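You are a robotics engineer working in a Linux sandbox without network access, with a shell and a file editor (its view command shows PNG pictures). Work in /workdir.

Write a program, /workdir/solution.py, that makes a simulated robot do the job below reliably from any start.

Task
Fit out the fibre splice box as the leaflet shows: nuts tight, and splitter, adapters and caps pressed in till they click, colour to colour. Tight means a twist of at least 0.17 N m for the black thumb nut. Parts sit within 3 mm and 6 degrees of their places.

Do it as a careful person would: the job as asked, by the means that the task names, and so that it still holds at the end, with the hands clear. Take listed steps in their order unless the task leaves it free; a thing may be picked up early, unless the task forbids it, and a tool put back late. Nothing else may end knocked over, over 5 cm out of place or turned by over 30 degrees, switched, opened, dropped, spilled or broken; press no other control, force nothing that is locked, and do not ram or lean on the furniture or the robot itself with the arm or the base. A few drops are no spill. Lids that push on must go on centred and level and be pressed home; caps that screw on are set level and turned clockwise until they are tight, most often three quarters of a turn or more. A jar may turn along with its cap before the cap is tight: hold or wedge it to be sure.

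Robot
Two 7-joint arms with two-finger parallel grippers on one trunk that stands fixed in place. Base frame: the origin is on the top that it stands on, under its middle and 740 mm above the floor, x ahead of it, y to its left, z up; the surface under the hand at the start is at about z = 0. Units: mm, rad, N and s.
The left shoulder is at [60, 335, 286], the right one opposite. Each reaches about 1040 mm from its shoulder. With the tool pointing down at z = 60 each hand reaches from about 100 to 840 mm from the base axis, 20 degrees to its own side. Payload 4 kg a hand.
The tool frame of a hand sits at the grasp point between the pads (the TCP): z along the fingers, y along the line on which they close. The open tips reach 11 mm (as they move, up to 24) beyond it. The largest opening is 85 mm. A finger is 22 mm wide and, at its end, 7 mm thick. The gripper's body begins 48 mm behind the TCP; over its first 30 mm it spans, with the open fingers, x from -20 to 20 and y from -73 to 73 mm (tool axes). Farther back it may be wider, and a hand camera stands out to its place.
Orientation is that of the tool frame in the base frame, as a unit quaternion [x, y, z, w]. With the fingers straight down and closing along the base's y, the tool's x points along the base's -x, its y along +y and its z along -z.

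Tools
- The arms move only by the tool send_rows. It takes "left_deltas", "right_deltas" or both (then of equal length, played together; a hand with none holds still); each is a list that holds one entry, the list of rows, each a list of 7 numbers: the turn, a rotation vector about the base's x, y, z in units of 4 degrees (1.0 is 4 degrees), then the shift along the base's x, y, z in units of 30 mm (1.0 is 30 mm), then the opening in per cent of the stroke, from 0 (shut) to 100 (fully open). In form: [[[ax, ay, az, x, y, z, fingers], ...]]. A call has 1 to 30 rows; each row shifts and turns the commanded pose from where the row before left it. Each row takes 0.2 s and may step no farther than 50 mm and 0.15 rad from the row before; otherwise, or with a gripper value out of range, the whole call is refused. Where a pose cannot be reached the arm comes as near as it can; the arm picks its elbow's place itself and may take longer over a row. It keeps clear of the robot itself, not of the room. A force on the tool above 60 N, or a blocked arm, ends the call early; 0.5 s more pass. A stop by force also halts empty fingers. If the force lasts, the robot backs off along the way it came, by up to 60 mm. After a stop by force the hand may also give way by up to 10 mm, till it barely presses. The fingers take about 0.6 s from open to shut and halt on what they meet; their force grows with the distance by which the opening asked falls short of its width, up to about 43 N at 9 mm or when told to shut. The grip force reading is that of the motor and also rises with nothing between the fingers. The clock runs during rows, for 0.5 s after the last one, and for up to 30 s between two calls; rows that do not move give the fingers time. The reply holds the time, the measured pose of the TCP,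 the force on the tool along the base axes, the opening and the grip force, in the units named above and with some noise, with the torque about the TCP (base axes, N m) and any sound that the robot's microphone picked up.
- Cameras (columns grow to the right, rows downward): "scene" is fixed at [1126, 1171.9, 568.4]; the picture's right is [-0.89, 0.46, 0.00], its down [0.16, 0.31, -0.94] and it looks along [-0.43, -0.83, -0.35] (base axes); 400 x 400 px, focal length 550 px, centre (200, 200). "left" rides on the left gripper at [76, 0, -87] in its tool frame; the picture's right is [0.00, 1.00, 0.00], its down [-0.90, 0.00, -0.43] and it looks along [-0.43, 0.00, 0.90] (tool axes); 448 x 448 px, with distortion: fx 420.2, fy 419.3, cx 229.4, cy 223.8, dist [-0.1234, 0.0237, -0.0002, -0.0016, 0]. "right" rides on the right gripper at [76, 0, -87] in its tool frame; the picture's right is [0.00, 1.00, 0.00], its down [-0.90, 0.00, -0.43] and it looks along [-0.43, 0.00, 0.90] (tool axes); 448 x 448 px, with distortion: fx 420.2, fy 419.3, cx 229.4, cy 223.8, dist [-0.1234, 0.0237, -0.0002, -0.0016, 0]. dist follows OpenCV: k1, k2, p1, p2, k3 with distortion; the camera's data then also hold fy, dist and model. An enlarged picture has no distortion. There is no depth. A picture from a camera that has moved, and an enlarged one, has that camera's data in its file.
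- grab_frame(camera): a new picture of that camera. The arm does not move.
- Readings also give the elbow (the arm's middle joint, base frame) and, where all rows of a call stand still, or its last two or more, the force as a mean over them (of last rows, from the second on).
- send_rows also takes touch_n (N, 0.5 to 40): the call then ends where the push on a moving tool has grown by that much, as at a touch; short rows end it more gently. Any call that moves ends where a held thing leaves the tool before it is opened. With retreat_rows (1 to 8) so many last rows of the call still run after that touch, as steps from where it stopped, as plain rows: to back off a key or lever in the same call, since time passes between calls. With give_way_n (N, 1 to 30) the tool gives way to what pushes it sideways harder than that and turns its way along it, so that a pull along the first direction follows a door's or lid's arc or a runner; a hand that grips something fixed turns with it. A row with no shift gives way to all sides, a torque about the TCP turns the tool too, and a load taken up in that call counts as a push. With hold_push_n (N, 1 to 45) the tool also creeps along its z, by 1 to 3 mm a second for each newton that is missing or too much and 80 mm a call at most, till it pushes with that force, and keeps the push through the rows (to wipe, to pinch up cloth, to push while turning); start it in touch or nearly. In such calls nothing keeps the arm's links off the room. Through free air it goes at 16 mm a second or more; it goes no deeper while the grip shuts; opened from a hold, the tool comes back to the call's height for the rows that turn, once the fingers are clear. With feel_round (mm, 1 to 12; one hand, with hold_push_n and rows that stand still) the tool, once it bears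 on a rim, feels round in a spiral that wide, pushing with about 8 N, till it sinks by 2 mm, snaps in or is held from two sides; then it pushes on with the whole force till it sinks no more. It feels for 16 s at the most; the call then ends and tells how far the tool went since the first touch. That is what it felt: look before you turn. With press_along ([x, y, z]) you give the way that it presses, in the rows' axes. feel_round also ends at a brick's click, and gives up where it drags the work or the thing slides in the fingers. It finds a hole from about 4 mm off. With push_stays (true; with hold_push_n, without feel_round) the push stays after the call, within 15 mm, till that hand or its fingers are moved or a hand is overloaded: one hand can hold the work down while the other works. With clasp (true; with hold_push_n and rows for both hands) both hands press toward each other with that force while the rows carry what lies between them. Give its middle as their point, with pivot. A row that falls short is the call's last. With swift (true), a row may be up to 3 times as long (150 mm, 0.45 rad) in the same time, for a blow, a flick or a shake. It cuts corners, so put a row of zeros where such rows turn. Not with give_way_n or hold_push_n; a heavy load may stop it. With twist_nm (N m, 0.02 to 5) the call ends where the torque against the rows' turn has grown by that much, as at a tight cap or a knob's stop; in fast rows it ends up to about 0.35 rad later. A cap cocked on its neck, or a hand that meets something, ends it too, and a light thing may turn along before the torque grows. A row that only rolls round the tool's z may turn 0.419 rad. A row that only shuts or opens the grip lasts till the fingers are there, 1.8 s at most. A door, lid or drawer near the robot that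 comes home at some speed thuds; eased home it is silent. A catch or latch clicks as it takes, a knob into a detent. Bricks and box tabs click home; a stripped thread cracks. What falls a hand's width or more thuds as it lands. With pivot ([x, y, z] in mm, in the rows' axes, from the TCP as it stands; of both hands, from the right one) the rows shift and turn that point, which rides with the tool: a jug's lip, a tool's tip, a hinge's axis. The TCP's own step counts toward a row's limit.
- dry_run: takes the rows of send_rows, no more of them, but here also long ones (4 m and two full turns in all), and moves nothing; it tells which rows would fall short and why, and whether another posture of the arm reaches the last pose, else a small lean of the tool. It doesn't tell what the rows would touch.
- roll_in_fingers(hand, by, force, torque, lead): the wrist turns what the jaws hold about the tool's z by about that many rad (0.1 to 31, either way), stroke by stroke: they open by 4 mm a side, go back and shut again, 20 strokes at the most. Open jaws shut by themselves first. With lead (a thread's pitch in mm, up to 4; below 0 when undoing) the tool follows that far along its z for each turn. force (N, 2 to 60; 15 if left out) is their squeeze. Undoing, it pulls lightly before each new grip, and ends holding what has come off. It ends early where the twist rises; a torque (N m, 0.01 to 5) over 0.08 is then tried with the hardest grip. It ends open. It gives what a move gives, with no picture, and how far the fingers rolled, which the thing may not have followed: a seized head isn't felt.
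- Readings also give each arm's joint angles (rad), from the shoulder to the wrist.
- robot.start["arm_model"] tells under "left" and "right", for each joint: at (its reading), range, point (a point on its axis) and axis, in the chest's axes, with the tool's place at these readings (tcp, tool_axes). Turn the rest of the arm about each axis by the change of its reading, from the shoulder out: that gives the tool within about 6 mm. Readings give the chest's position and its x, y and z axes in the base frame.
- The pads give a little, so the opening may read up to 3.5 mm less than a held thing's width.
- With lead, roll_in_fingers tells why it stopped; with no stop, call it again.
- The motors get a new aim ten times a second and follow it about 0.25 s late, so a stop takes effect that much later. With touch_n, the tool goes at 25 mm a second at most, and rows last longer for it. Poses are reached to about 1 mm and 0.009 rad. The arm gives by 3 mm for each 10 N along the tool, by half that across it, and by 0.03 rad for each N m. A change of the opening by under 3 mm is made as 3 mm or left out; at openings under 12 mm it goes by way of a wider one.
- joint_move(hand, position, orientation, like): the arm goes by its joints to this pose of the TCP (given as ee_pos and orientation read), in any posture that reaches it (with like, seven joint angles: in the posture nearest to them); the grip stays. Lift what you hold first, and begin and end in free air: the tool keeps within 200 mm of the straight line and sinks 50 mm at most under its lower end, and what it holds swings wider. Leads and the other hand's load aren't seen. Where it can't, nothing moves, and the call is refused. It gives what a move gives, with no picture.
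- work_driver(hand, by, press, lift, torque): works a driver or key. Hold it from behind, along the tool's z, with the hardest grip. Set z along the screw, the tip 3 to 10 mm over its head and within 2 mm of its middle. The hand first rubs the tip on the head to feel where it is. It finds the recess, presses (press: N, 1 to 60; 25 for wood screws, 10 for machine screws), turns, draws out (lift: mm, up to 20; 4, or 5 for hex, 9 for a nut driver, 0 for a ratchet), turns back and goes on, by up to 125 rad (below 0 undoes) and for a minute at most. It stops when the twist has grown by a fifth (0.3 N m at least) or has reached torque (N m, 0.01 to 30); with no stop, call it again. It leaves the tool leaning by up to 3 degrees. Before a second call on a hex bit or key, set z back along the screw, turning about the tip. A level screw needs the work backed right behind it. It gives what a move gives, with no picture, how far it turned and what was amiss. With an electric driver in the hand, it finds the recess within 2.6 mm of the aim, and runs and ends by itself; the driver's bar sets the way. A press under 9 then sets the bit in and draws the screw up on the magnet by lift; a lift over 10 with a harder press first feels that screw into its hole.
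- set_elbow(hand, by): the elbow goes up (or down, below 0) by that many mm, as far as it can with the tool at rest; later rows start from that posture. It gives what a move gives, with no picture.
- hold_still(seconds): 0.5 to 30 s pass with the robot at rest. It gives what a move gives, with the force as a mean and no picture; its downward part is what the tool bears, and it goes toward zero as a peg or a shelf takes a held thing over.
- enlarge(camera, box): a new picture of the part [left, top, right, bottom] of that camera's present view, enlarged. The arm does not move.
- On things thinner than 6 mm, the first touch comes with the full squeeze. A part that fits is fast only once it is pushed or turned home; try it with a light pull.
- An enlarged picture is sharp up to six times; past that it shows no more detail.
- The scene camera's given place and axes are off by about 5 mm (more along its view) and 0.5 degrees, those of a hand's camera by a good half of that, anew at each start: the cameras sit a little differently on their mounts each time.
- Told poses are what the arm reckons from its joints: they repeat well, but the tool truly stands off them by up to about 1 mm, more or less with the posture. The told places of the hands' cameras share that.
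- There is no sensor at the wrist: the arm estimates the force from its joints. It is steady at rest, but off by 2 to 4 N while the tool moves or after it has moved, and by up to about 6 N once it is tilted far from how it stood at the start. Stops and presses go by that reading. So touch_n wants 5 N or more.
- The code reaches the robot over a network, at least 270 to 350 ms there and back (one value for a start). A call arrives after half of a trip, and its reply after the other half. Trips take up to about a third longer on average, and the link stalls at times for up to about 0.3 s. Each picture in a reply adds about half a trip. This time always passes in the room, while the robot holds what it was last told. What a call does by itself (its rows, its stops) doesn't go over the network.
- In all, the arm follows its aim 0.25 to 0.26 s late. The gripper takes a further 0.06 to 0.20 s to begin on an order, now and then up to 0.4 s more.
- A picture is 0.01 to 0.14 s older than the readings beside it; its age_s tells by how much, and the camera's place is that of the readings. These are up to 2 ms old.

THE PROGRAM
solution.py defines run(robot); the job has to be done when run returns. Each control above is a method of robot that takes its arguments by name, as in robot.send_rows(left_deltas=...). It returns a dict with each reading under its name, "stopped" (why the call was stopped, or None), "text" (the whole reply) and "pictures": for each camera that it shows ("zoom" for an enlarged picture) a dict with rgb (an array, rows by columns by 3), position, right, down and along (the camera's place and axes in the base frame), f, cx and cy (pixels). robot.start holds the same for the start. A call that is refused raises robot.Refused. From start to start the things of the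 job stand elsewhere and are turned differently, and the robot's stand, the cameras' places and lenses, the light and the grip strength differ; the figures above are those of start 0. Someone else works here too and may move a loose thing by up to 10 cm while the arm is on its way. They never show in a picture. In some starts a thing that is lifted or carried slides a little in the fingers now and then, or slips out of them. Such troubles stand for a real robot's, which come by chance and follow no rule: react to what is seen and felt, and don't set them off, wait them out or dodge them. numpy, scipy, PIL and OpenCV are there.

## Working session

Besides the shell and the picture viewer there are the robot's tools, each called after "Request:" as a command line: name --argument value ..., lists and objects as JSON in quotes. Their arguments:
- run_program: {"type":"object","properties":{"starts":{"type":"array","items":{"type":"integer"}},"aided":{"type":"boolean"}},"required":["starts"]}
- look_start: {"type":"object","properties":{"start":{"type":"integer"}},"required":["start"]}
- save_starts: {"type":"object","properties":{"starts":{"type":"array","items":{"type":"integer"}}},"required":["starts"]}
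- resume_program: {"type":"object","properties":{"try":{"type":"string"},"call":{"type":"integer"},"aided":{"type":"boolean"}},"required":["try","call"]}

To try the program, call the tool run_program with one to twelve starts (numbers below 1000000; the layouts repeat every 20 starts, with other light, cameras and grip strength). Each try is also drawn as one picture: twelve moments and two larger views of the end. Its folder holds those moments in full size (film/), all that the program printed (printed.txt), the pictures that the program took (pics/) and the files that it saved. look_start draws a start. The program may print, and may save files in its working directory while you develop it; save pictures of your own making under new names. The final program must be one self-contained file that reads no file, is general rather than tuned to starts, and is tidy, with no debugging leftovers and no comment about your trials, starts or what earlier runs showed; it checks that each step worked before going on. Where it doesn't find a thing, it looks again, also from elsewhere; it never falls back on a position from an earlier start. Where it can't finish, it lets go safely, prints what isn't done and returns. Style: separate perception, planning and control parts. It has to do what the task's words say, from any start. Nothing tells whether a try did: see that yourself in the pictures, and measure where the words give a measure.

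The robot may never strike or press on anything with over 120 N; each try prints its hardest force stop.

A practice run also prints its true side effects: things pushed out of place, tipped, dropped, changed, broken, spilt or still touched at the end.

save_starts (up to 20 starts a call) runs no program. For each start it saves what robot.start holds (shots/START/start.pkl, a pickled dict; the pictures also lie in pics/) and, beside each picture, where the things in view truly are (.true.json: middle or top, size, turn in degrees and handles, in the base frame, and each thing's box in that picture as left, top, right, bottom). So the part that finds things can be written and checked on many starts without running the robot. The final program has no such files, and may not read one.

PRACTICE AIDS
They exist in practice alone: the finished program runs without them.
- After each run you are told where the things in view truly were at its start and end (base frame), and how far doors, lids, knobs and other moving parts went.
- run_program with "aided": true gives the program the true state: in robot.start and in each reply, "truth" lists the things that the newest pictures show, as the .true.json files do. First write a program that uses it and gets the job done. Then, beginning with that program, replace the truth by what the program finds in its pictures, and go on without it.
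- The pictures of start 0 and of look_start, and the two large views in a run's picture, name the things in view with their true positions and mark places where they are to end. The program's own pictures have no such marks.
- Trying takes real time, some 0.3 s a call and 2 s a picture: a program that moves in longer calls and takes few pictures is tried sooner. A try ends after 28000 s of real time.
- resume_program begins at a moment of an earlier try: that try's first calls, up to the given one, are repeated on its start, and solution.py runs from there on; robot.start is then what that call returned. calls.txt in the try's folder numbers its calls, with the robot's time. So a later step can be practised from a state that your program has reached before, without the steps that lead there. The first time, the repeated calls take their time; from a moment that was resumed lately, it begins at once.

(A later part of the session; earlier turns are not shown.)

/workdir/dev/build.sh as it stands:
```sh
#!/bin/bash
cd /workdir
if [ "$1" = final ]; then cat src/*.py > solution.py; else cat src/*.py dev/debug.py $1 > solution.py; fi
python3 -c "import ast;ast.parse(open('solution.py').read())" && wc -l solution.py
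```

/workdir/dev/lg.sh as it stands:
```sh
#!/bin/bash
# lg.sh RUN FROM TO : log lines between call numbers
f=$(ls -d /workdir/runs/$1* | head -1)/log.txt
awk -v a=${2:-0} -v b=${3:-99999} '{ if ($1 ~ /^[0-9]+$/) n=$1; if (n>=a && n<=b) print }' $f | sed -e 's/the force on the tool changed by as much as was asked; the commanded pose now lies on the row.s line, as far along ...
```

```bash
cd /workdir; dev/build.sh
```

```text
2025 solution.py
Run 019 (aided, 12 starts 21-39): 8 whole. Fail: 22,39 leaning cassette picks; 36 splitter slid + force stops in recover; 37 splitter dropped, not found. Files >40MB get lost on restart.
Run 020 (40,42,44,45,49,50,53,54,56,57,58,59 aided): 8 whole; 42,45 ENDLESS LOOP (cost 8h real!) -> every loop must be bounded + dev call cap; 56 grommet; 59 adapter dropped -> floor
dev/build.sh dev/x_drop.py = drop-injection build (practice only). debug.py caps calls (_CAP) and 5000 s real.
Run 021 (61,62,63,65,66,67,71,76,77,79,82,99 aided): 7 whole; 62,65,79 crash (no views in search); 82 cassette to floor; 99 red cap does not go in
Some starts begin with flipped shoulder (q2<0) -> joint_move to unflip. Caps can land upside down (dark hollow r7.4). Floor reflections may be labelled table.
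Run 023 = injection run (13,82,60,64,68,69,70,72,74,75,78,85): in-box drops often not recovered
```

Request:
run_program --starts '[102,105,119,122,125,139,100,103,107,111,114,116]'

```text
start 102: the program ran to its end; ended at 1536 s after 739 calls; force stops 0; side effects: none; picture: runs/024_start102/film.png
truly, at the start (base frame, mm): splice box base middle [403.0, -78.0, 35.0], turned 45.0 degrees; cable grommet middle [563.0, 141.0, 13.0], turned -137.0 degrees; cable grommet middle [487.0, 174.0, 13.0], turned -153.0 degrees; slack fibre drum middle [440.0, -276.0, 13.0], turned 100.0 degrees; blue splice cassette middle [265.0, -302.0, 6.0], turned 43.0 degrees; orange splice cassette middle [180.0, -244.0, 6.0], turned 46.0 degrees; green splice cassette middle [339.0, -368.0, 6.0], turned 48.0 degrees; cassette cover middle [13.0, -138.0, 9.0], turned 47.0 degrees; blue bulkhead adapter middle [334.0, 68.0, 12.0], turned -33.0 degrees; blue sealing cap middle [611.0, -81.0, 9.0], turned 153.0 degrees; green bulkhead adapter middle [580.0, -127.0, 12.0], turned 179.0 degrees; green sealing cap middle [290.0, 13.0, 9.0], turned 161.0 degrees; red bulkhead adapter middle [215.0, -28.0, 12.0], turned -157.0 degrees; red sealing cap middle [423.0, 154.0, 9.0], turned 100.0 degrees; yellow bulkhead adapter middle [498.0, -187.0, 12.0], turned 160.0 degrees; yellow sealing cap middle [645.0, 280.0, 9.0], turned -65.0 degrees
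truly, at the end (base frame, mm): splice box base middle [403.0, -78.0, 35.0], turned 45.0 degrees; cable grommet middle [508.0, -1.0, 19.0], turned -135.0 degrees; cable grommet middle [327.0, -183.0, 19.0], turned -135.0 degrees; slack fibre drum middle [369.0, -128.0, 19.0], turned 12.0 degrees; blue splice cassette middle [367.0, -41.0, 26.0], turned 45.0 degrees; orange splice cassette middle [366.0, -42.0, 38.0], turned -135.0 degrees; green splice cassette middle [367.0, -40.0, 50.0], turned 45.0 degrees; cassette cover middle [367.0, -41.0, 65.0], turned 45.0 degrees; blue bulkhead adapter middle [397.0, -174.0, 32.0], turned -152.0 degrees; blue sealing cap middle [397.0, -174.0, 47.0], turned 108.0 degrees; green bulkhead adapter middle [431.0, -140.0, 32.0], turned 131.0 degrees; green sealing cap middle [431.0, -140.0, 47.0], turned 159.0 degrees; red bulkhead adapter middle [465.0, -106.0, 32.0], turned -150.0 degrees; red sealing cap middle [465.0, -106.0, 47.0], turned 104.0 degrees; yellow bulkhead adapter middle [499.0, -72.0, 32.0], turned 135.0 degrees; yellow sealing cap middle [499.0, -72.0, 47.0], turned -57.0 degrees
337 Trying again: the splitter has slid in the fingers.
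739 The splice box is fitted out.

start 105: the program ran to its end; ended at 1613 s after 825 calls; force stops 0; side effects: none; picture: runs/024_start105/film.png
truly, at the start (base frame, mm): splice box base middle [505.0, 59.0, 35.0], turned 90.0 degrees; cable grommet middle [362.0, 415.0, 13.0], turned 57.0 degrees; cable grommet middle [461.0, 385.0, 13.0], turned -9.0 degrees; slack fibre drum middle [650.0, 128.0, 13.0], turned -98.0 degrees; blue splice cassette middle [548.0, -209.0, 6.0], turned 86.0 degrees; orange splice cassette middle [428.0, -162.0, 6.0], turned 88.0 degrees; green splice cassette middle [643.0, -210.0, 6.0], turned 76.0 degrees; cassette cover middle [352.0, -74.0, 9.0], turned -91.0 degrees; blue bulkhead adapter middle [329.0, 215.0, 12.0], turned -55.0 degrees; blue sealing cap middle [385.0, 371.0, 9.0], turned 35.0 degrees; green bulkhead adapter middle [435.0, 519.0, 12.0], turned -134.0 degrees; green sealing cap middle [436.0, 468.0, 9.0], turned -138.0 degrees; red bulkhead adapter middle [260.0, 282.0, 12.0], turned 61.0 degrees; red sealing cap middle [672.0, 277.0, 9.0], turned -19.0 degrees; yellow bulkhead adapter middle [553.0, 310.0, 12.0], turned -162.0 degrees; yellow sealing cap middle [643.0, 0.0, 9.0], turned 64.0 degrees
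truly, at the end (base frame, mm): splice box base middle [504.0, 59.0, 35.0], turned 90.0 degrees; cable grommet middle [523.0, 188.0, 19.0], turned 91.0 degrees; cable grommet middle [525.0, -68.0, 19.0], turned 90.0 degrees; slack fibre drum middle [517.0, -1.0, 19.0], turned 5.0 degrees; blue splice cassette middle [452.0, 59.0, 26.0], turned 90.0 degrees; orange splice cassette middle [452.0, 60.0, 38.0], turned 90.0 degrees; green splice cassette middle [453.0, 59.0, 50.0], turned 90.0 degrees; cassette cover middle [452.0, 59.0, 65.0], turned -89.0 degrees; blue bulkhead adapter middle [569.0, -12.0, 32.0], turned -151.0 degrees; blue sealing cap middle [569.0, -12.0, 47.0], turned 67.0 degrees; green bulkhead adapter middle [568.0, 36.0, 32.0], turned -146.0 degrees; green sealing cap middle [568.0, 36.0, 47.0], turned -148.0 degrees; red bulkhead adapter middle [568.0, 84.0, 32.0], turned 136.0 degrees; red sealing cap middle [568.0, 84.0, 47.0], turned -31.0 degrees; yellow bulkhead adapter middle [568.0, 132.0, 32.0], turned -68.0 degrees; yellow sealing cap middle [568.0, 132.0, 47.0], turned 46.0 degrees
83 Trying again: the blue cassette has slid in the fingers.
203 Trying again: the cover left the fingers.
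283 Trying again: the thumb nut has slid in the fingers.
825 The splice box is fitted out.

start 119: the program ran to its end; ended at 832 s after 397 calls; force stops 0; side effects: none; picture: runs/024_start119/film.png
truly, at the start (base frame, mm): splice box base middle [403.0, -78.0, 35.0], turned 45.0 degrees; cable grommet middle [780.0, 17.0, 13.0], turned 149.0 degrees; cable grommet middle [766.0, 189.0, 13.0], turned -104.0 degrees; slack fibre drum middle [457.0, -239.0, 13.0], turned 25.0 degrees; blue splice cassette middle [272.0, -301.0, 6.0], turned 41.0 degrees; orange splice cassette middle [172.0, -230.0, 6.0], turned 79.0 degrees; green splice cassette middle [308.0, -393.0, 6.0], turned 56.0 degrees; cassette cover middle [68.0, -128.0, 9.0], turned -114.0 degrees; blue bulkhead adapter middle [279.0, 7.0, 12.0], turned -147.0 degrees; blue sealing cap middle [669.0, 227.0, 9.0], turned 127.0 degrees; green bulkhead adapter middle [733.0, 73.0, 12.0], turned 110.0 degrees; green sealing cap middle [603.0, -119.0, 9.0], turned -103.0 degrees; red bulkhead adapter middle [634.0, 62.0, 12.0], turned 146.0 degrees; red sealing cap middle [596.0, 109.0, 9.0], turned -132.0 degrees; yellow bulkhead adapter middle [220.0, -53.0, 12.0], turned -45.0 degrees; yellow sealing cap middle [344.0, 86.0, 9.0], turned 12.0 degrees
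truly, at the end (base frame, mm): splice box base middle [403.0, -78.0, 35.0], turned 45.0 degrees; cable grommet middle [780.0, 17.0, 13.0], turned 149.0 degrees; cable grommet middle [766.0, 189.0, 13.0], turned -104.0 degrees; slack fibre drum middle [457.0, -239.0, 13.0], turned 25.0 degrees; blue splice cassette middle [366.0, -41.0, 26.0], turned 45.0 degrees; orange splice cassette middle [366.0, -42.0, 38.0], turned 45.0 degrees; green splice cassette middle [367.0, -41.0, 50.0], turned 45.0 degrees; cassette cover middle [367.0, -42.0, 65.0], turned -135.0 degrees; blue bulkhead adapter middle [279.0, 7.0, 12.0], turned -147.0 degrees; blue sealing cap middle [669.0, 227.0, 9.0], turned 127.0 degrees; green bulkhead adapter middle [733.0, 73.0, 12.0], turned 110.0 degrees; green sealing cap middle [603.0, -119.0, 9.0], turned -103.0 degrees; red bulkhead adapter middle [634.0, 62.0, 12.0], turned 146.0 degrees; red sealing cap middle [596.0, 109.0, 9.0], turned -132.0 degrees; yellow bulkhead adapter middle [220.0, -53.0, 12.0], turned -45.0 degrees; yellow sealing cap middle [344.0, 86.0, 9.0], turned 12.0 degrees
224 Trying again: the thumb nut left the fingers.
249 Trying again: the thumb nut cannot be taken hold of.
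282 Trying again: the thumb nut cannot be taken hold of.
304 Trying again: the thumb nut cannot be taken hold of.
326 Trying again: the thumb nut cannot be taken hold of.
369 Trying again: the thumb nut cannot be taken hold of.
391 Trying again: the thumb nut cannot be taken hold of.
397 Not done: thumb nut, drum, splitter, grommet, grommet, blue adapter, green adapter, red adapter, yellow adapter, blue cap, green cap, red cap, yellow cap

start 122: the program ran to its end; ended at 1475 s after 713 calls; force stops 0; side effects: none; picture: runs/024_start122/film.png
truly, at the start (base frame, mm): splice box base middle [403.0, -78.0, 35.0], turned 45.0 degrees; cable grommet middle [563.0, 141.0, 13.0], turned -137.0 degrees; cable grommet middle [487.0, 174.0, 13.0], turned -153.0 degrees; slack fibre drum middle [440.0, -276.0, 13.0], turned 100.0 degrees; blue splice cassette middle [265.0, -302.0, 6.0], turned 43.0 degrees; orange splice cassette middle [180.0, -244.0, 6.0], turned 46.0 degrees; green splice cassette middle [339.0, -368.0, 6.0], turned 48.0 degrees; cassette cover middle [13.0, -138.0, 9.0], turned 47.0 degrees; blue bulkhead adapter middle [334.0, 68.0, 12.0], turned -33.0 degrees; blue sealing cap middle [611.0, -81.0, 9.0], turned 153.0 degrees; green bulkhead adapter middle [580.0, -127.0, 12.0], turned 179.0 degrees; green sealing cap middle [290.0, 13.0, 9.0], turned 161.0 degrees; red bulkhead adapter middle [215.0, -28.0, 12.0], turned -157.0 degrees; red sealing cap middle [423.0, 154.0, 9.0], turned 100.0 degrees; yellow bulkhead adapter middle [498.0, -187.0, 12.0], turned 160.0 degrees; yellow sealing cap middle [645.0, 280.0, 9.0], turned -65.0 degrees
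truly, at the end (base frame, mm): splice box base middle [403.0, -78.0, 35.0], turned 45.0 degrees; cable grommet middle [507.0, -1.0, 19.0], turned -135.0 degrees; cable grommet middle [327.0, -183.0, 19.0], turned -135.0 degrees; slack fibre drum middle [369.0, -128.0, 19.0], turned 12.0 degrees; blue splice cassette middle [367.0, -40.0, 26.0], turned 45.0 degrees; orange splice cassette middle [366.0, -42.0, 38.0], turned -135.0 degrees; green splice cassette middle [366.0, -40.0, 50.0], turned 45.0 degrees; cassette cover middle [366.0, -41.0, 65.0], turned 45.0 degrees; blue bulkhead adapter middle [397.0, -174.0, 32.0], turned -150.0 degrees; blue sealing cap middle [397.0, -174.0, 47.0], turned 113.0 degrees; green bulkhead adapter middle [431.0, -140.0, 32.0], turned 135.0 degrees; green sealing cap middle [431.0, -140.0, 47.0], turned 168.0 degrees; red bulkhead adapter middle [465.0, -106.0, 32.0], turned -151.0 degrees; red sealing cap middle [465.0, -106.0, 47.0], turned 116.0 degrees; yellow bulkhead adapter middle [499.0, -72.0, 32.0], turned 136.0 degrees; yellow sealing cap middle [499.0, -72.0, 47.0], turned -65.0 degrees
713 The splice box is fitted out.

start 125: the program ran to its end; ended at 1574 s after 756 calls; force stops 0; side effects: none; picture: runs/024_start125/film.png
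truly, at the start (base frame, mm): splice box base middle [505.0, 59.0, 35.0], turned 90.0 degrees; cable grommet middle [362.0, 415.0, 13.0], turned 57.0 degrees; cable grommet middle [461.0, 385.0, 13.0], turned -9.0 degrees; slack fibre drum middle [650.0, 128.0, 13.0], turned -98.0 degrees; blue splice cassette middle [548.0, -209.0, 6.0], turned 86.0 degrees; orange splice cassette middle [428.0, -162.0, 6.0], turned 88.0 degrees; green splice cassette middle [643.0, -210.0, 6.0], turned 76.0 degrees; cassette cover middle [352.0, -74.0, 9.0], turned -91.0 degrees; blue bulkhead adapter middle [329.0, 215.0, 12.0], turned -55.0 degrees; blue sealing cap middle [385.0, 371.0, 9.0], turned 35.0 degrees; green bulkhead adapter middle [435.0, 519.0, 12.0], turned -134.0 degrees; green sealing cap middle [436.0, 468.0, 9.0], turned -138.0 degrees; red bulkhead adapter middle [260.0, 282.0, 12.0], turned 61.0 degrees; red sealing cap middle [672.0, 277.0, 9.0], turned -19.0 degrees; yellow bulkhead adapter middle [553.0, 310.0, 12.0], turned -162.0 degrees; yellow sealing cap middle [643.0, 0.0, 9.0], turned 64.0 degrees
truly, at the end (base frame, mm): splice box base middle [504.0, 59.0, 35.0], turned 90.0 degrees; cable grommet middle [523.0, 188.0, 19.0], turned 90.0 degrees; cable grommet middle [525.0, -69.0, 19.0], turned 90.0 degrees; slack fibre drum middle [516.0, -1.0, 19.0], turned 5.0 degrees; blue splice cassette middle [452.0, 60.0, 26.0], turned 90.0 degrees; orange splice cassette middle [452.0, 60.0, 38.0], turned 90.0 degrees; green splice cassette middle [452.0, 60.0, 50.0], turned 90.0 degrees; cassette cover middle [453.0, 60.0, 65.0], turned -90.0 degrees; blue bulkhead adapter middle [568.0, -12.0, 32.0], turned -147.0 degrees; blue sealing cap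 middle [568.0, -12.0, 47.0], turned 66.0 degrees; green bulkhead adapter middle [568.0, 36.0, 32.0], turned -147.0 degrees; green sealing cap middle [568.0, 36.0, 47.0], turned -138.0 degrees; red bulkhead adapter middle [568.0, 84.0, 32.0], turned 137.0 degrees; red sealing cap middle [568.0, 84.0, 47.0], turned -23.0 degrees; yellow bulkhead adapter middle [568.0, 132.0, 32.0], turned -167.0 degrees; yellow sealing cap middle [568.0, 132.0, 47.0], turned 46.0 degrees
207 Trying again: the thumb nut left the fingers.
226 Trying again: the thumb nut is not on its seat.
756 The splice box is fitted out.

start 139: the program ran to its end; ended at 1503 s after 743 calls; force stops 0; side effects: none; picture: runs/024_start139/film.png
truly, at the start (base frame, mm): splice box base middle [403.0, -78.0, 35.0], turned 45.0 degrees; cable grommet middle [780.0, 17.0, 13.0], turned 149.0 degrees; cable grommet middle [766.0, 189.0, 13.0], turned -104.0 degrees; slack fibre drum middle [457.0, -239.0, 13.0], turned 25.0 degrees; blue splice cassette middle [272.0, -301.0, 6.0], turned 41.0 degrees; orange splice cassette middle [172.0, -230.0, 6.0], turned 79.0 degrees; green splice cassette middle [308.0, -393.0, 6.0], turned 56.0 degrees; cassette cover middle [68.0, -128.0, 9.0], turned -114.0 degrees; blue bulkhead adapter middle [279.0, 7.0, 12.0], turned -147.0 degrees; blue sealing cap middle [669.0, 227.0, 9.0], turned 127.0 degrees; green bulkhead adapter middle [733.0, 73.0, 12.0], turned 110.0 degrees; green sealing cap middle [603.0, -119.0, 9.0], turned -103.0 degrees; red bulkhead adapter middle [634.0, 62.0, 12.0], turned 146.0 degrees; red sealing cap middle [596.0, 109.0, 9.0], turned -132.0 degrees; yellow bulkhead adapter middle [220.0, -53.0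, 12.0], turned -45.0 degrees; yellow sealing cap middle [344.0, 86.0, 9.0], turned 12.0 degrees
truly, at the end (base frame, mm): splice box base middle [402.0, -78.0, 35.0], turned 45.0 degrees; cable grommet middle [326.0, -182.0, 19.0], turned -135.0 degrees; cable grommet middle [507.0, -1.0, 19.0], turned -135.0 degrees; slack fibre drum middle [369.0, -129.0, 19.0], turned 66.0 degrees; blue splice cassette middle [366.0, -40.0, 26.0], turned 45.0 degrees; orange splice cassette middle [365.0, -42.0, 38.0], turned 45.0 degrees; green splice cassette middle [366.0, -40.0, 50.0], turned 45.0 degrees; cassette cover middle [365.0, -41.0, 65.0], turned -135.0 degrees; blue bulkhead adapter middle [397.0, -174.0, 32.0], turned 120.0 degrees; blue sealing cap middle [397.0, -174.0, 47.0], turned 121.0 degrees; green bulkhead adapter middle [431.0, -140.0, 32.0], turned 99.0 degrees; green sealing cap middle [431.0, -140.0, 47.0], turned -147.0 degrees; red bulkhead adapter middle [465.0, -106.0, 32.0], turned -149.0 degrees; red sealing cap middle [465.0, -106.0, 47.0], turned -115.0 degrees; yellow bulkhead adapter middle [499.0, -71.0, 32.0], turned -150.0 degrees; yellow sealing cap middle [499.0, -72.0, 47.0], turned 12.0 degrees
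456 Trying again: the green adapter did not come between the fingers.
743 The splice box is fitted out.

start 100: the program ran to its end; ended at 1486 s after 721 calls; force stops 0; side effects: none; picture: runs/024_start100/film.png
truly, at the start (base frame, mm): splice box base middle [490.0, -20.0, 35.0], turned 90.0 degrees; cable grommet middle [373.0, 197.0, 13.0], turned 169.0 degrees; cable grommet middle [431.0, 420.0, 13.0], turned 7.0 degrees; slack fibre drum middle [653.0, -170.0, 13.0], turned -154.0 degrees; blue splice cassette middle [517.0, -301.0, 6.0], turned 111.0 degrees; orange splice cassette middle [343.0, -122.0, 6.0], turned 99.0 degrees; green splice cassette middle [626.0, -324.0, 6.0], turned 85.0 degrees; cassette cover middle [360.0, -374.0, 9.0], turned -25.0 degrees; blue bulkhead adapter middle [622.0, 415.0, 12.0], turned 14.0 degrees; blue sealing cap middle [506.0, 360.0, 9.0], turned -39.0 degrees; green bulkhead adapter middle [686.0, 60.0, 12.0], turned 21.0 degrees; green sealing cap middle [433.0, 307.0, 9.0], turned -123.0 degrees; red bulkhead adapter middle [628.0, 73.0, 12.0], turned -105.0 degrees; red sealing cap middle [630.0, -44.0, 9.0], turned -126.0 degrees; yellow bulkhead adapter middle [336.0, 95.0, 12.0], turned -22.0 degrees; yellow sealing cap middle [600.0, 240.0, 9.0], turned 81.0 degrees
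truly, at the end (base frame, mm): splice box base middle [489.0, -20.0, 35.0], turned 90.0 degrees; cable grommet middle [509.0, -148.0, 19.0], turned 90.0 degrees; cable grommet middle [510.0, 108.0, 19.0], turned 90.0 degrees; slack fibre drum middle [501.0, -81.0, 19.0], turned 157.0 degrees; blue splice cassette middle [438.0, -19.0, 26.0], turned 90.0 degrees; orange splice cassette middle [438.0, -21.0, 38.0], turned 90.0 degrees; green splice cassette middle [437.0, -19.0, 50.0], turned 90.0 degrees; cassette cover middle [438.0, -19.0, 65.0], turned 90.0 degrees; blue bulkhead adapter middle [553.0, -92.0, 32.0], turned -150.0 degrees; blue sealing cap middle [553.0, -92.0, 47.0], turned -35.0 degrees; green bulkhead adapter middle [553.0, -44.0, 32.0], turned -147.0 degrees; green sealing cap middle [553.0, -44.0, 47.0], turned -117.0 degrees; red bulkhead adapter middle [553.0, 4.0, 32.0], turned -147.0 degrees; red sealing cap middle [553.0, 4.0, 47.0], turned -148.0 degrees; yellow bulkhead adapter middle [553.0, 52.0, 32.0], turned -155.0 degrees; yellow sealing cap middle [554.0, 52.0, 47.0], turned 96.0 degrees
517 Trying again: the yellow adapter left the fingers.
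721 The splice box is fitted out.

start 103: the program ran to its end; ended at 1468 s after 681 calls; force stops 0; side effects: none; picture: runs/024_start103/film.png
truly, at the start (base frame, mm): splice box base middle [490.0, -20.0, 35.0], turned 90.0 degrees; cable grommet middle [541.0, 412.0, 13.0], turned 7.0 degrees; cable grommet middle [663.0, 221.0, 13.0], turned 124.0 degrees; slack fibre drum middle [379.0, -262.0, 13.0], turned -7.0 degrees; blue splice cassette middle [558.0, -269.0, 6.0], turned 88.0 degrees; orange splice cassette middle [476.0, -302.0, 6.0], turned 85.0 degrees; green splice cassette middle [638.0, -229.0, 6.0], turned 93.0 degrees; cassette cover middle [258.0, -343.0, 9.0], turned -122.0 degrees; blue bulkhead adapter middle [400.0, 243.0, 12.0], turned -128.0 degrees; blue sealing cap middle [343.0, 317.0, 9.0], turned 104.0 degrees; green bulkhead adapter middle [650.0, 315.0, 12.0], turned -42.0 degrees; green sealing cap middle [497.0, 260.0, 9.0], turned -139.0 degrees; red bulkhead adapter middle [659.0, 26.0, 12.0], turned 3.0 degrees; red sealing cap middle [462.0, 399.0, 9.0], turned 120.0 degrees; yellow bulkhead adapter middle [359.0, -29.0, 12.0], turned -44.0 degrees; yellow sealing cap middle [521.0, 146.0, 9.0], turned -90.0 degrees
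truly, at the end (base frame, mm): splice box base middle [489.0, -20.0, 35.0], turned 90.0 degrees; cable grommet middle [509.0, 108.0, 19.0], turned 90.0 degrees; cable grommet middle [509.0, -148.0, 19.0], turned 89.0 degrees; slack fibre drum middle [501.0, -80.0, 19.0], turned -55.0 degrees; blue splice cassette middle [438.0, -19.0, 26.0], turned 90.0 degrees; orange splice cassette middle [437.0, -20.0, 38.0], turned 90.0 degrees; green splice cassette middle [438.0, -20.0, 50.0], turned 90.0 degrees; cassette cover middle [438.0, -21.0, 65.0], turned -90.0 degrees; blue bulkhead adapter middle [553.0, -92.0, 32.0], turned -149.0 degrees; blue sealing cap middle [553.0, -92.0, 47.0], turned 109.0 degrees; green bulkhead adapter middle [553.0, -44.0, 32.0], turned -149.0 degrees; green sealing cap middle [553.0, -44.0, 47.0], turned -173.0 degrees; red bulkhead adapter middle [553.0, 4.0, 32.0], turned -149.0 degrees; red sealing cap middle [553.0, 4.0, 47.0], turned 122.0 degrees; yellow bulkhead adapter middle [553.0, 52.0, 32.0], turned -60.0 degrees; yellow sealing cap middle [553.0, 52.0, 47.0], turned -37.0 degrees
681 The splice box is fitted out.

start 107: the program ran to its end; ended at 1654 s after 810 calls; force stops 1, the hardest at 60 N; side effects: none; picture: runs/024_start107/film.png
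truly, at the start (base frame, mm): splice box base middle [469.0, -21.0, 35.0], turned 85.0 degrees; cable grommet middle [333.0, 76.0, 13.0], turned -155.0 degrees; cable grommet middle [642.0, 361.0, 13.0], turned -119.0 degrees; slack fibre drum middle [636.0, 3.0, 13.0], turned -109.0 degrees; blue splice cassette middle [547.0, -275.0, 6.0], turned 90.0 degrees; orange splice cassette middle [470.0, -280.0, 6.0], turned 93.0 degrees; green splice cassette middle [645.0, -306.0, 6.0], turned -77.0 degrees; cassette cover middle [385.0, -354.0, 9.0], turned 91.0 degrees; blue bulkhead adapter middle [322.0, -49.0, 12.0], turned 94.0 degrees; blue sealing cap middle [677.0, 145.0, 9.0], turned 13.0 degrees; green bulkhead adapter middle [247.0, 227.0, 12.0], turned -92.0 degrees; green sealing cap middle [632.0, 235.0, 9.0], turned -107.0 degrees; red bulkhead adapter middle [409.0, 285.0, 12.0], turned -48.0 degrees; red sealing cap middle [326.0, 247.0, 9.0], turned -42.0 degrees; yellow bulkhead adapter middle [507.0, 215.0, 12.0], turned 48.0 degrees; yellow sealing cap middle [419.0, 373.0, 9.0], turned -107.0 degrees
truly, at the end (base frame, mm): splice box base middle [469.0, -21.0, 35.0], turned 85.0 degrees; cable grommet middle [477.0, -150.0, 19.0], turned -95.0 degrees; cable grommet middle [501.0, 105.0, 19.0], turned -95.0 degrees; slack fibre drum middle [475.0, -82.0, 19.0], turned -90.0 degrees; blue splice cassette middle [417.0, -16.0, 26.0], turned 85.0 degrees; orange splice cassette middle [417.0, -16.0, 38.0], turned 85.0 degrees; green splice cassette middle [417.0, -15.0, 50.0], turned -95.0 degrees; cassette cover middle [418.0, -16.0, 65.0], turned 85.0 degrees; blue bulkhead adapter middle [526.0, -98.0, 32.0], turned 143.0 degrees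; blue sealing cap middle [526.0, -98.0, 47.0], turned 34.0 degrees; green bulkhead adapter middle [530.0, -51.0, 32.0], turned -156.0 degrees; green sealing cap middle [530.0, -51.0, 47.0], turned -108.0 degrees; red bulkhead adapter middle [535.0, -3.0, 32.0], turned -143.0 degrees; red sealing cap middle [535.0, -3.0, 47.0], turned -54.0 degrees; yellow bulkhead adapter middle [539.0, 45.0, 32.0], turned -107.0 degrees; yellow sealing cap middle [539.0, 45.0, 47.0], turned -106.0 degrees
102 Trying again: the right arm stopped in row 1 (right hand): the force on the tool passed its limit at 60 N (the readings are from after the stop); the commanded pose is now the measured one.
104 Trying again: the right arm stopped in row 2 (right hand): the held thing left the tool; the commanded pose is now the measured one.
810 The splice box is fitted out.

start 111: the program ran to its end; ended at 1486 s after 713 calls; force stops 0; side effects: none; picture: runs/024_start111/film.png
truly, at the start (base frame, mm): splice box base middle [490.0, -70.0, 35.0], turned 90.0 degrees; cable grommet middle [522.0, 180.0, 13.0], turned 22.0 degrees; cable grommet middle [434.0, 373.0, 13.0], turned 62.0 degrees; slack fibre drum middle [677.0, 111.0, 13.0], turned -88.0 degrees; blue splice cassette middle [560.0, -363.0, 6.0], turned 92.0 degrees; orange splice cassette middle [480.0, -309.0, 6.0], turned 88.0 degrees; green splice cassette middle [641.0, -253.0, 6.0], turned 93.0 degrees; cassette cover middle [350.0, -326.0, 9.0], turned 8.0 degrees; blue bulkhead adapter middle [568.0, 233.0, 12.0], turned 25.0 degrees; blue sealing cap middle [336.0, 195.0, 9.0], turned 68.0 degrees; green bulkhead adapter middle [631.0, 206.0, 12.0], turned 9.0 degrees; green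 sealing cap middle [546.0, 347.0, 9.0], turned -107.0 degrees; red bulkhead adapter middle [669.0, 11.0, 12.0], turned 167.0 degrees; red sealing cap middle [345.0, 133.0, 9.0], turned -20.0 degrees; yellow bulkhead adapter middle [451.0, 290.0, 12.0], turned -74.0 degrees; yellow sealing cap middle [331.0, -112.0, 9.0], turned 60.0 degrees
truly, at the end (base frame, mm): splice box base middle [490.0, -70.0, 35.0], turned 90.0 degrees; cable grommet middle [509.0, -198.0, 19.0], turned 90.0 degrees; cable grommet middle [510.0, 58.0, 19.0], turned 90.0 degrees; slack fibre drum middle [502.0, -130.0, 19.0], turned 16.0 degrees; blue splice cassette middle [437.0, -69.0, 26.0], turned 90.0 degrees; orange splice cassette middle [437.0, -69.0, 38.0], turned 90.0 degrees; green splice cassette middle [438.0, -69.0, 50.0], turned 90.0 degrees; cassette cover middle [438.0, -70.0, 65.0], turned 90.0 degrees; blue bulkhead adapter middle [553.0, -142.0, 32.0], turned -150.0 degrees; blue sealing cap middle [553.0, -142.0, 47.0], turned 54.0 degrees; green bulkhead adapter middle [554.0, -94.0, 32.0], turned -149.0 degrees; green sealing cap middle [554.0, -94.0, 47.0], turned -97.0 degrees; red bulkhead adapter middle [554.0, -46.0, 32.0], turned -150.0 degrees; red sealing cap middle [554.0, -46.0, 47.0], turned -38.0 degrees; yellow bulkhead adapter middle [554.0, 2.0, 32.0], turned -151.0 degrees; yellow sealing cap middle [554.0, 2.0, 47.0], turned 83.0 degrees
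221 Trying again: the thumb nut was not found.
713 The splice box is fitted out.

start 114: the program ran to its end; ended at 1824 s after 911 calls; force stops 0; side effects: none; picture: runs/024_start114/film.png
truly, at the start (base frame, mm): splice box base middle [489.0, -42.0, 35.0], turned 96.0 degrees; cable grommet middle [291.0, 177.0, 13.0], turned 169.0 degrees; cable grommet middle [416.0, 279.0, 13.0], turned -140.0 degrees; slack fibre drum middle [650.0, -6.0, 13.0], turned -131.0 degrees; blue splice cassette middle [547.0, -275.0, 6.0], turned 90.0 degrees; orange splice cassette middle [426.0, -296.0, 6.0], turned 95.0 degrees; green splice cassette middle [629.0, -317.0, 6.0], turned 85.0 degrees; cassette cover middle [268.0, -322.0, 9.0], turned 3.0 degrees; blue bulkhead adapter middle [339.0, 106.0, 12.0], turned -45.0 degrees; blue sealing cap middle [516.0, 371.0, 9.0], turned -101.0 degrees; green bulkhead adapter middle [650.0, 127.0, 12.0], turned 29.0 degrees; green sealing cap middle [324.0, 312.0, 9.0], turned 20.0 degrees; red bulkhead adapter middle [399.0, 334.0, 12.0], turned 139.0 degrees; red sealing cap middle [580.0, 126.0, 9.0], turned 72.0 degrees; yellow bulkhead adapter middle [311.0, -76.0, 12.0], turned -101.0 degrees; yellow sealing cap middle [357.0, 182.0, 9.0], turned -121.0 degrees
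truly, at the end (base frame, mm): splice box base middle [489.0, -42.0, 35.0], turned 96.0 degrees; cable grommet middle [523.0, -167.0, 19.0], turned -84.0 degrees; cable grommet middle [496.0, 87.0, 19.0], turned -84.0 degrees; slack fibre drum middle [507.0, -100.0, 19.0], turned -177.0 degrees; blue splice cassette middle [438.0, -46.0, 26.0], turned 96.0 degrees; orange splice cassette middle [437.0, -46.0, 38.0], turned 96.0 degrees; green splice cassette middle [438.0, -46.0, 50.0], turned 96.0 degrees; cassette cover middle [438.0, -47.0, 65.0], turned 96.0 degrees; blue bulkhead adapter middle [560.0, -107.0, 32.0], turned -158.0 degrees; blue sealing cap middle [560.0, -107.0, 47.0], turned -84.0 degrees; green bulkhead adapter middle [555.0, -59.0, 32.0], turned -148.0 degrees; green sealing cap middle [555.0, -59.0, 47.0], turned -2.0 degrees; red bulkhead adapter middle [550.0, -11.0, 32.0], turned -144.0 degrees; red sealing cap middle [550.0, -11.0, 47.0], turned 101.0 degrees; yellow bulkhead adapter middle [545.0, 36.0, 32.0], turned -144.0 degrees; yellow sealing cap middle [545.0, 36.0, 47.0], turned -99.0 degrees
301 Trying again: the splitter left the fingers.
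322 Trying again: the splitter cannot be taken hold of.
363 Trying again: the splitter is not where it was.
506 Trying again: the blue adapter has slid in the fingers.
537 Trying again: the blue adapter has slid in the fingers.
911 The splice box is fitted out.

start 116: the program ran to its end; ended at 1517 s after 742 calls; force stops 0; side effects: none; picture: runs/024_start116/film.png
truly, at the start (base frame, mm): splice box base middle [471.0, -32.0, 35.0], turned 91.0 degrees; cable grommet middle [597.0, 253.0, 13.0], turned -3.0 degrees; cable grommet middle [323.0, 182.0, 13.0], turned -116.0 degrees; slack fibre drum middle [657.0, -103.0, 13.0], turned 7.0 degrees; blue splice cassette middle [546.0, -257.0, 6.0], turned 87.0 degrees; orange splice cassette middle [432.0, -271.0, 6.0], turned 73.0 degrees; green splice cassette middle [625.0, -227.0, 6.0], turned 88.0 degrees; cassette cover middle [284.0, -345.0, 9.0], turned 105.0 degrees; blue bulkhead adapter middle [610.0, 85.0, 12.0], turned -65.0 degrees; blue sealing cap middle [613.0, -23.0, 9.0], turned 45.0 degrees; green bulkhead adapter middle [345.0, 195.0, 12.0], turned 96.0 degrees; green sealing cap middle [403.0, 252.0, 9.0], turned 171.0 degrees; red bulkhead adapter middle [320.0, 59.0, 12.0], turned 23.0 degrees; red sealing cap middle [421.0, 351.0, 9.0], turned 125.0 degrees; yellow bulkhead adapter middle [596.0, 414.0, 12.0], turned -95.0 degrees; yellow sealing cap middle [326.0, 107.0, 9.0], turned 79.0 degrees
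truly, at the end (base frame, mm): splice box base middle [470.0, -32.0, 35.0], turned 91.0 degrees; cable grommet middle [493.0, -160.0, 19.0], turned 91.0 degrees; cable grommet middle [488.0, 97.0, 19.0], turned -89.0 degrees; slack fibre drum middle [484.0, -92.0, 19.0], turned -33.0 degrees; blue splice cassette middle [418.0, -32.0, 26.0], turned 92.0 degrees; orange splice cassette middle [418.0, -33.0, 38.0], turned 91.0 degrees; green splice cassette middle [418.0, -33.0, 50.0], turned 91.0 degrees; cassette cover middle [419.0, -33.0, 65.0], turned 91.0 degrees; blue bulkhead adapter middle [536.0, -102.0, 32.0], turned -148.0 degrees; blue sealing cap middle [536.0, -102.0, 47.0], turned 35.0 degrees; green bulkhead adapter middle [535.0, -55.0, 32.0], turned 34.0 degrees; green sealing cap middle [535.0, -55.0, 47.0], turned -176.0 degrees; red bulkhead adapter middle [534.0, -7.0, 32.0], turned 138.0 degrees; red sealing cap middle [534.0, -7.0, 47.0], turned 121.0 degrees; yellow bulkhead adapter middle [533.0, 41.0, 31.0], turned -149.0 degrees; yellow sealing cap middle [533.0, 41.0, 47.0], turned 49.0 degrees
504 Trying again: the red adapter has slid in the fingers.
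742 The splice box is fitted out.
```

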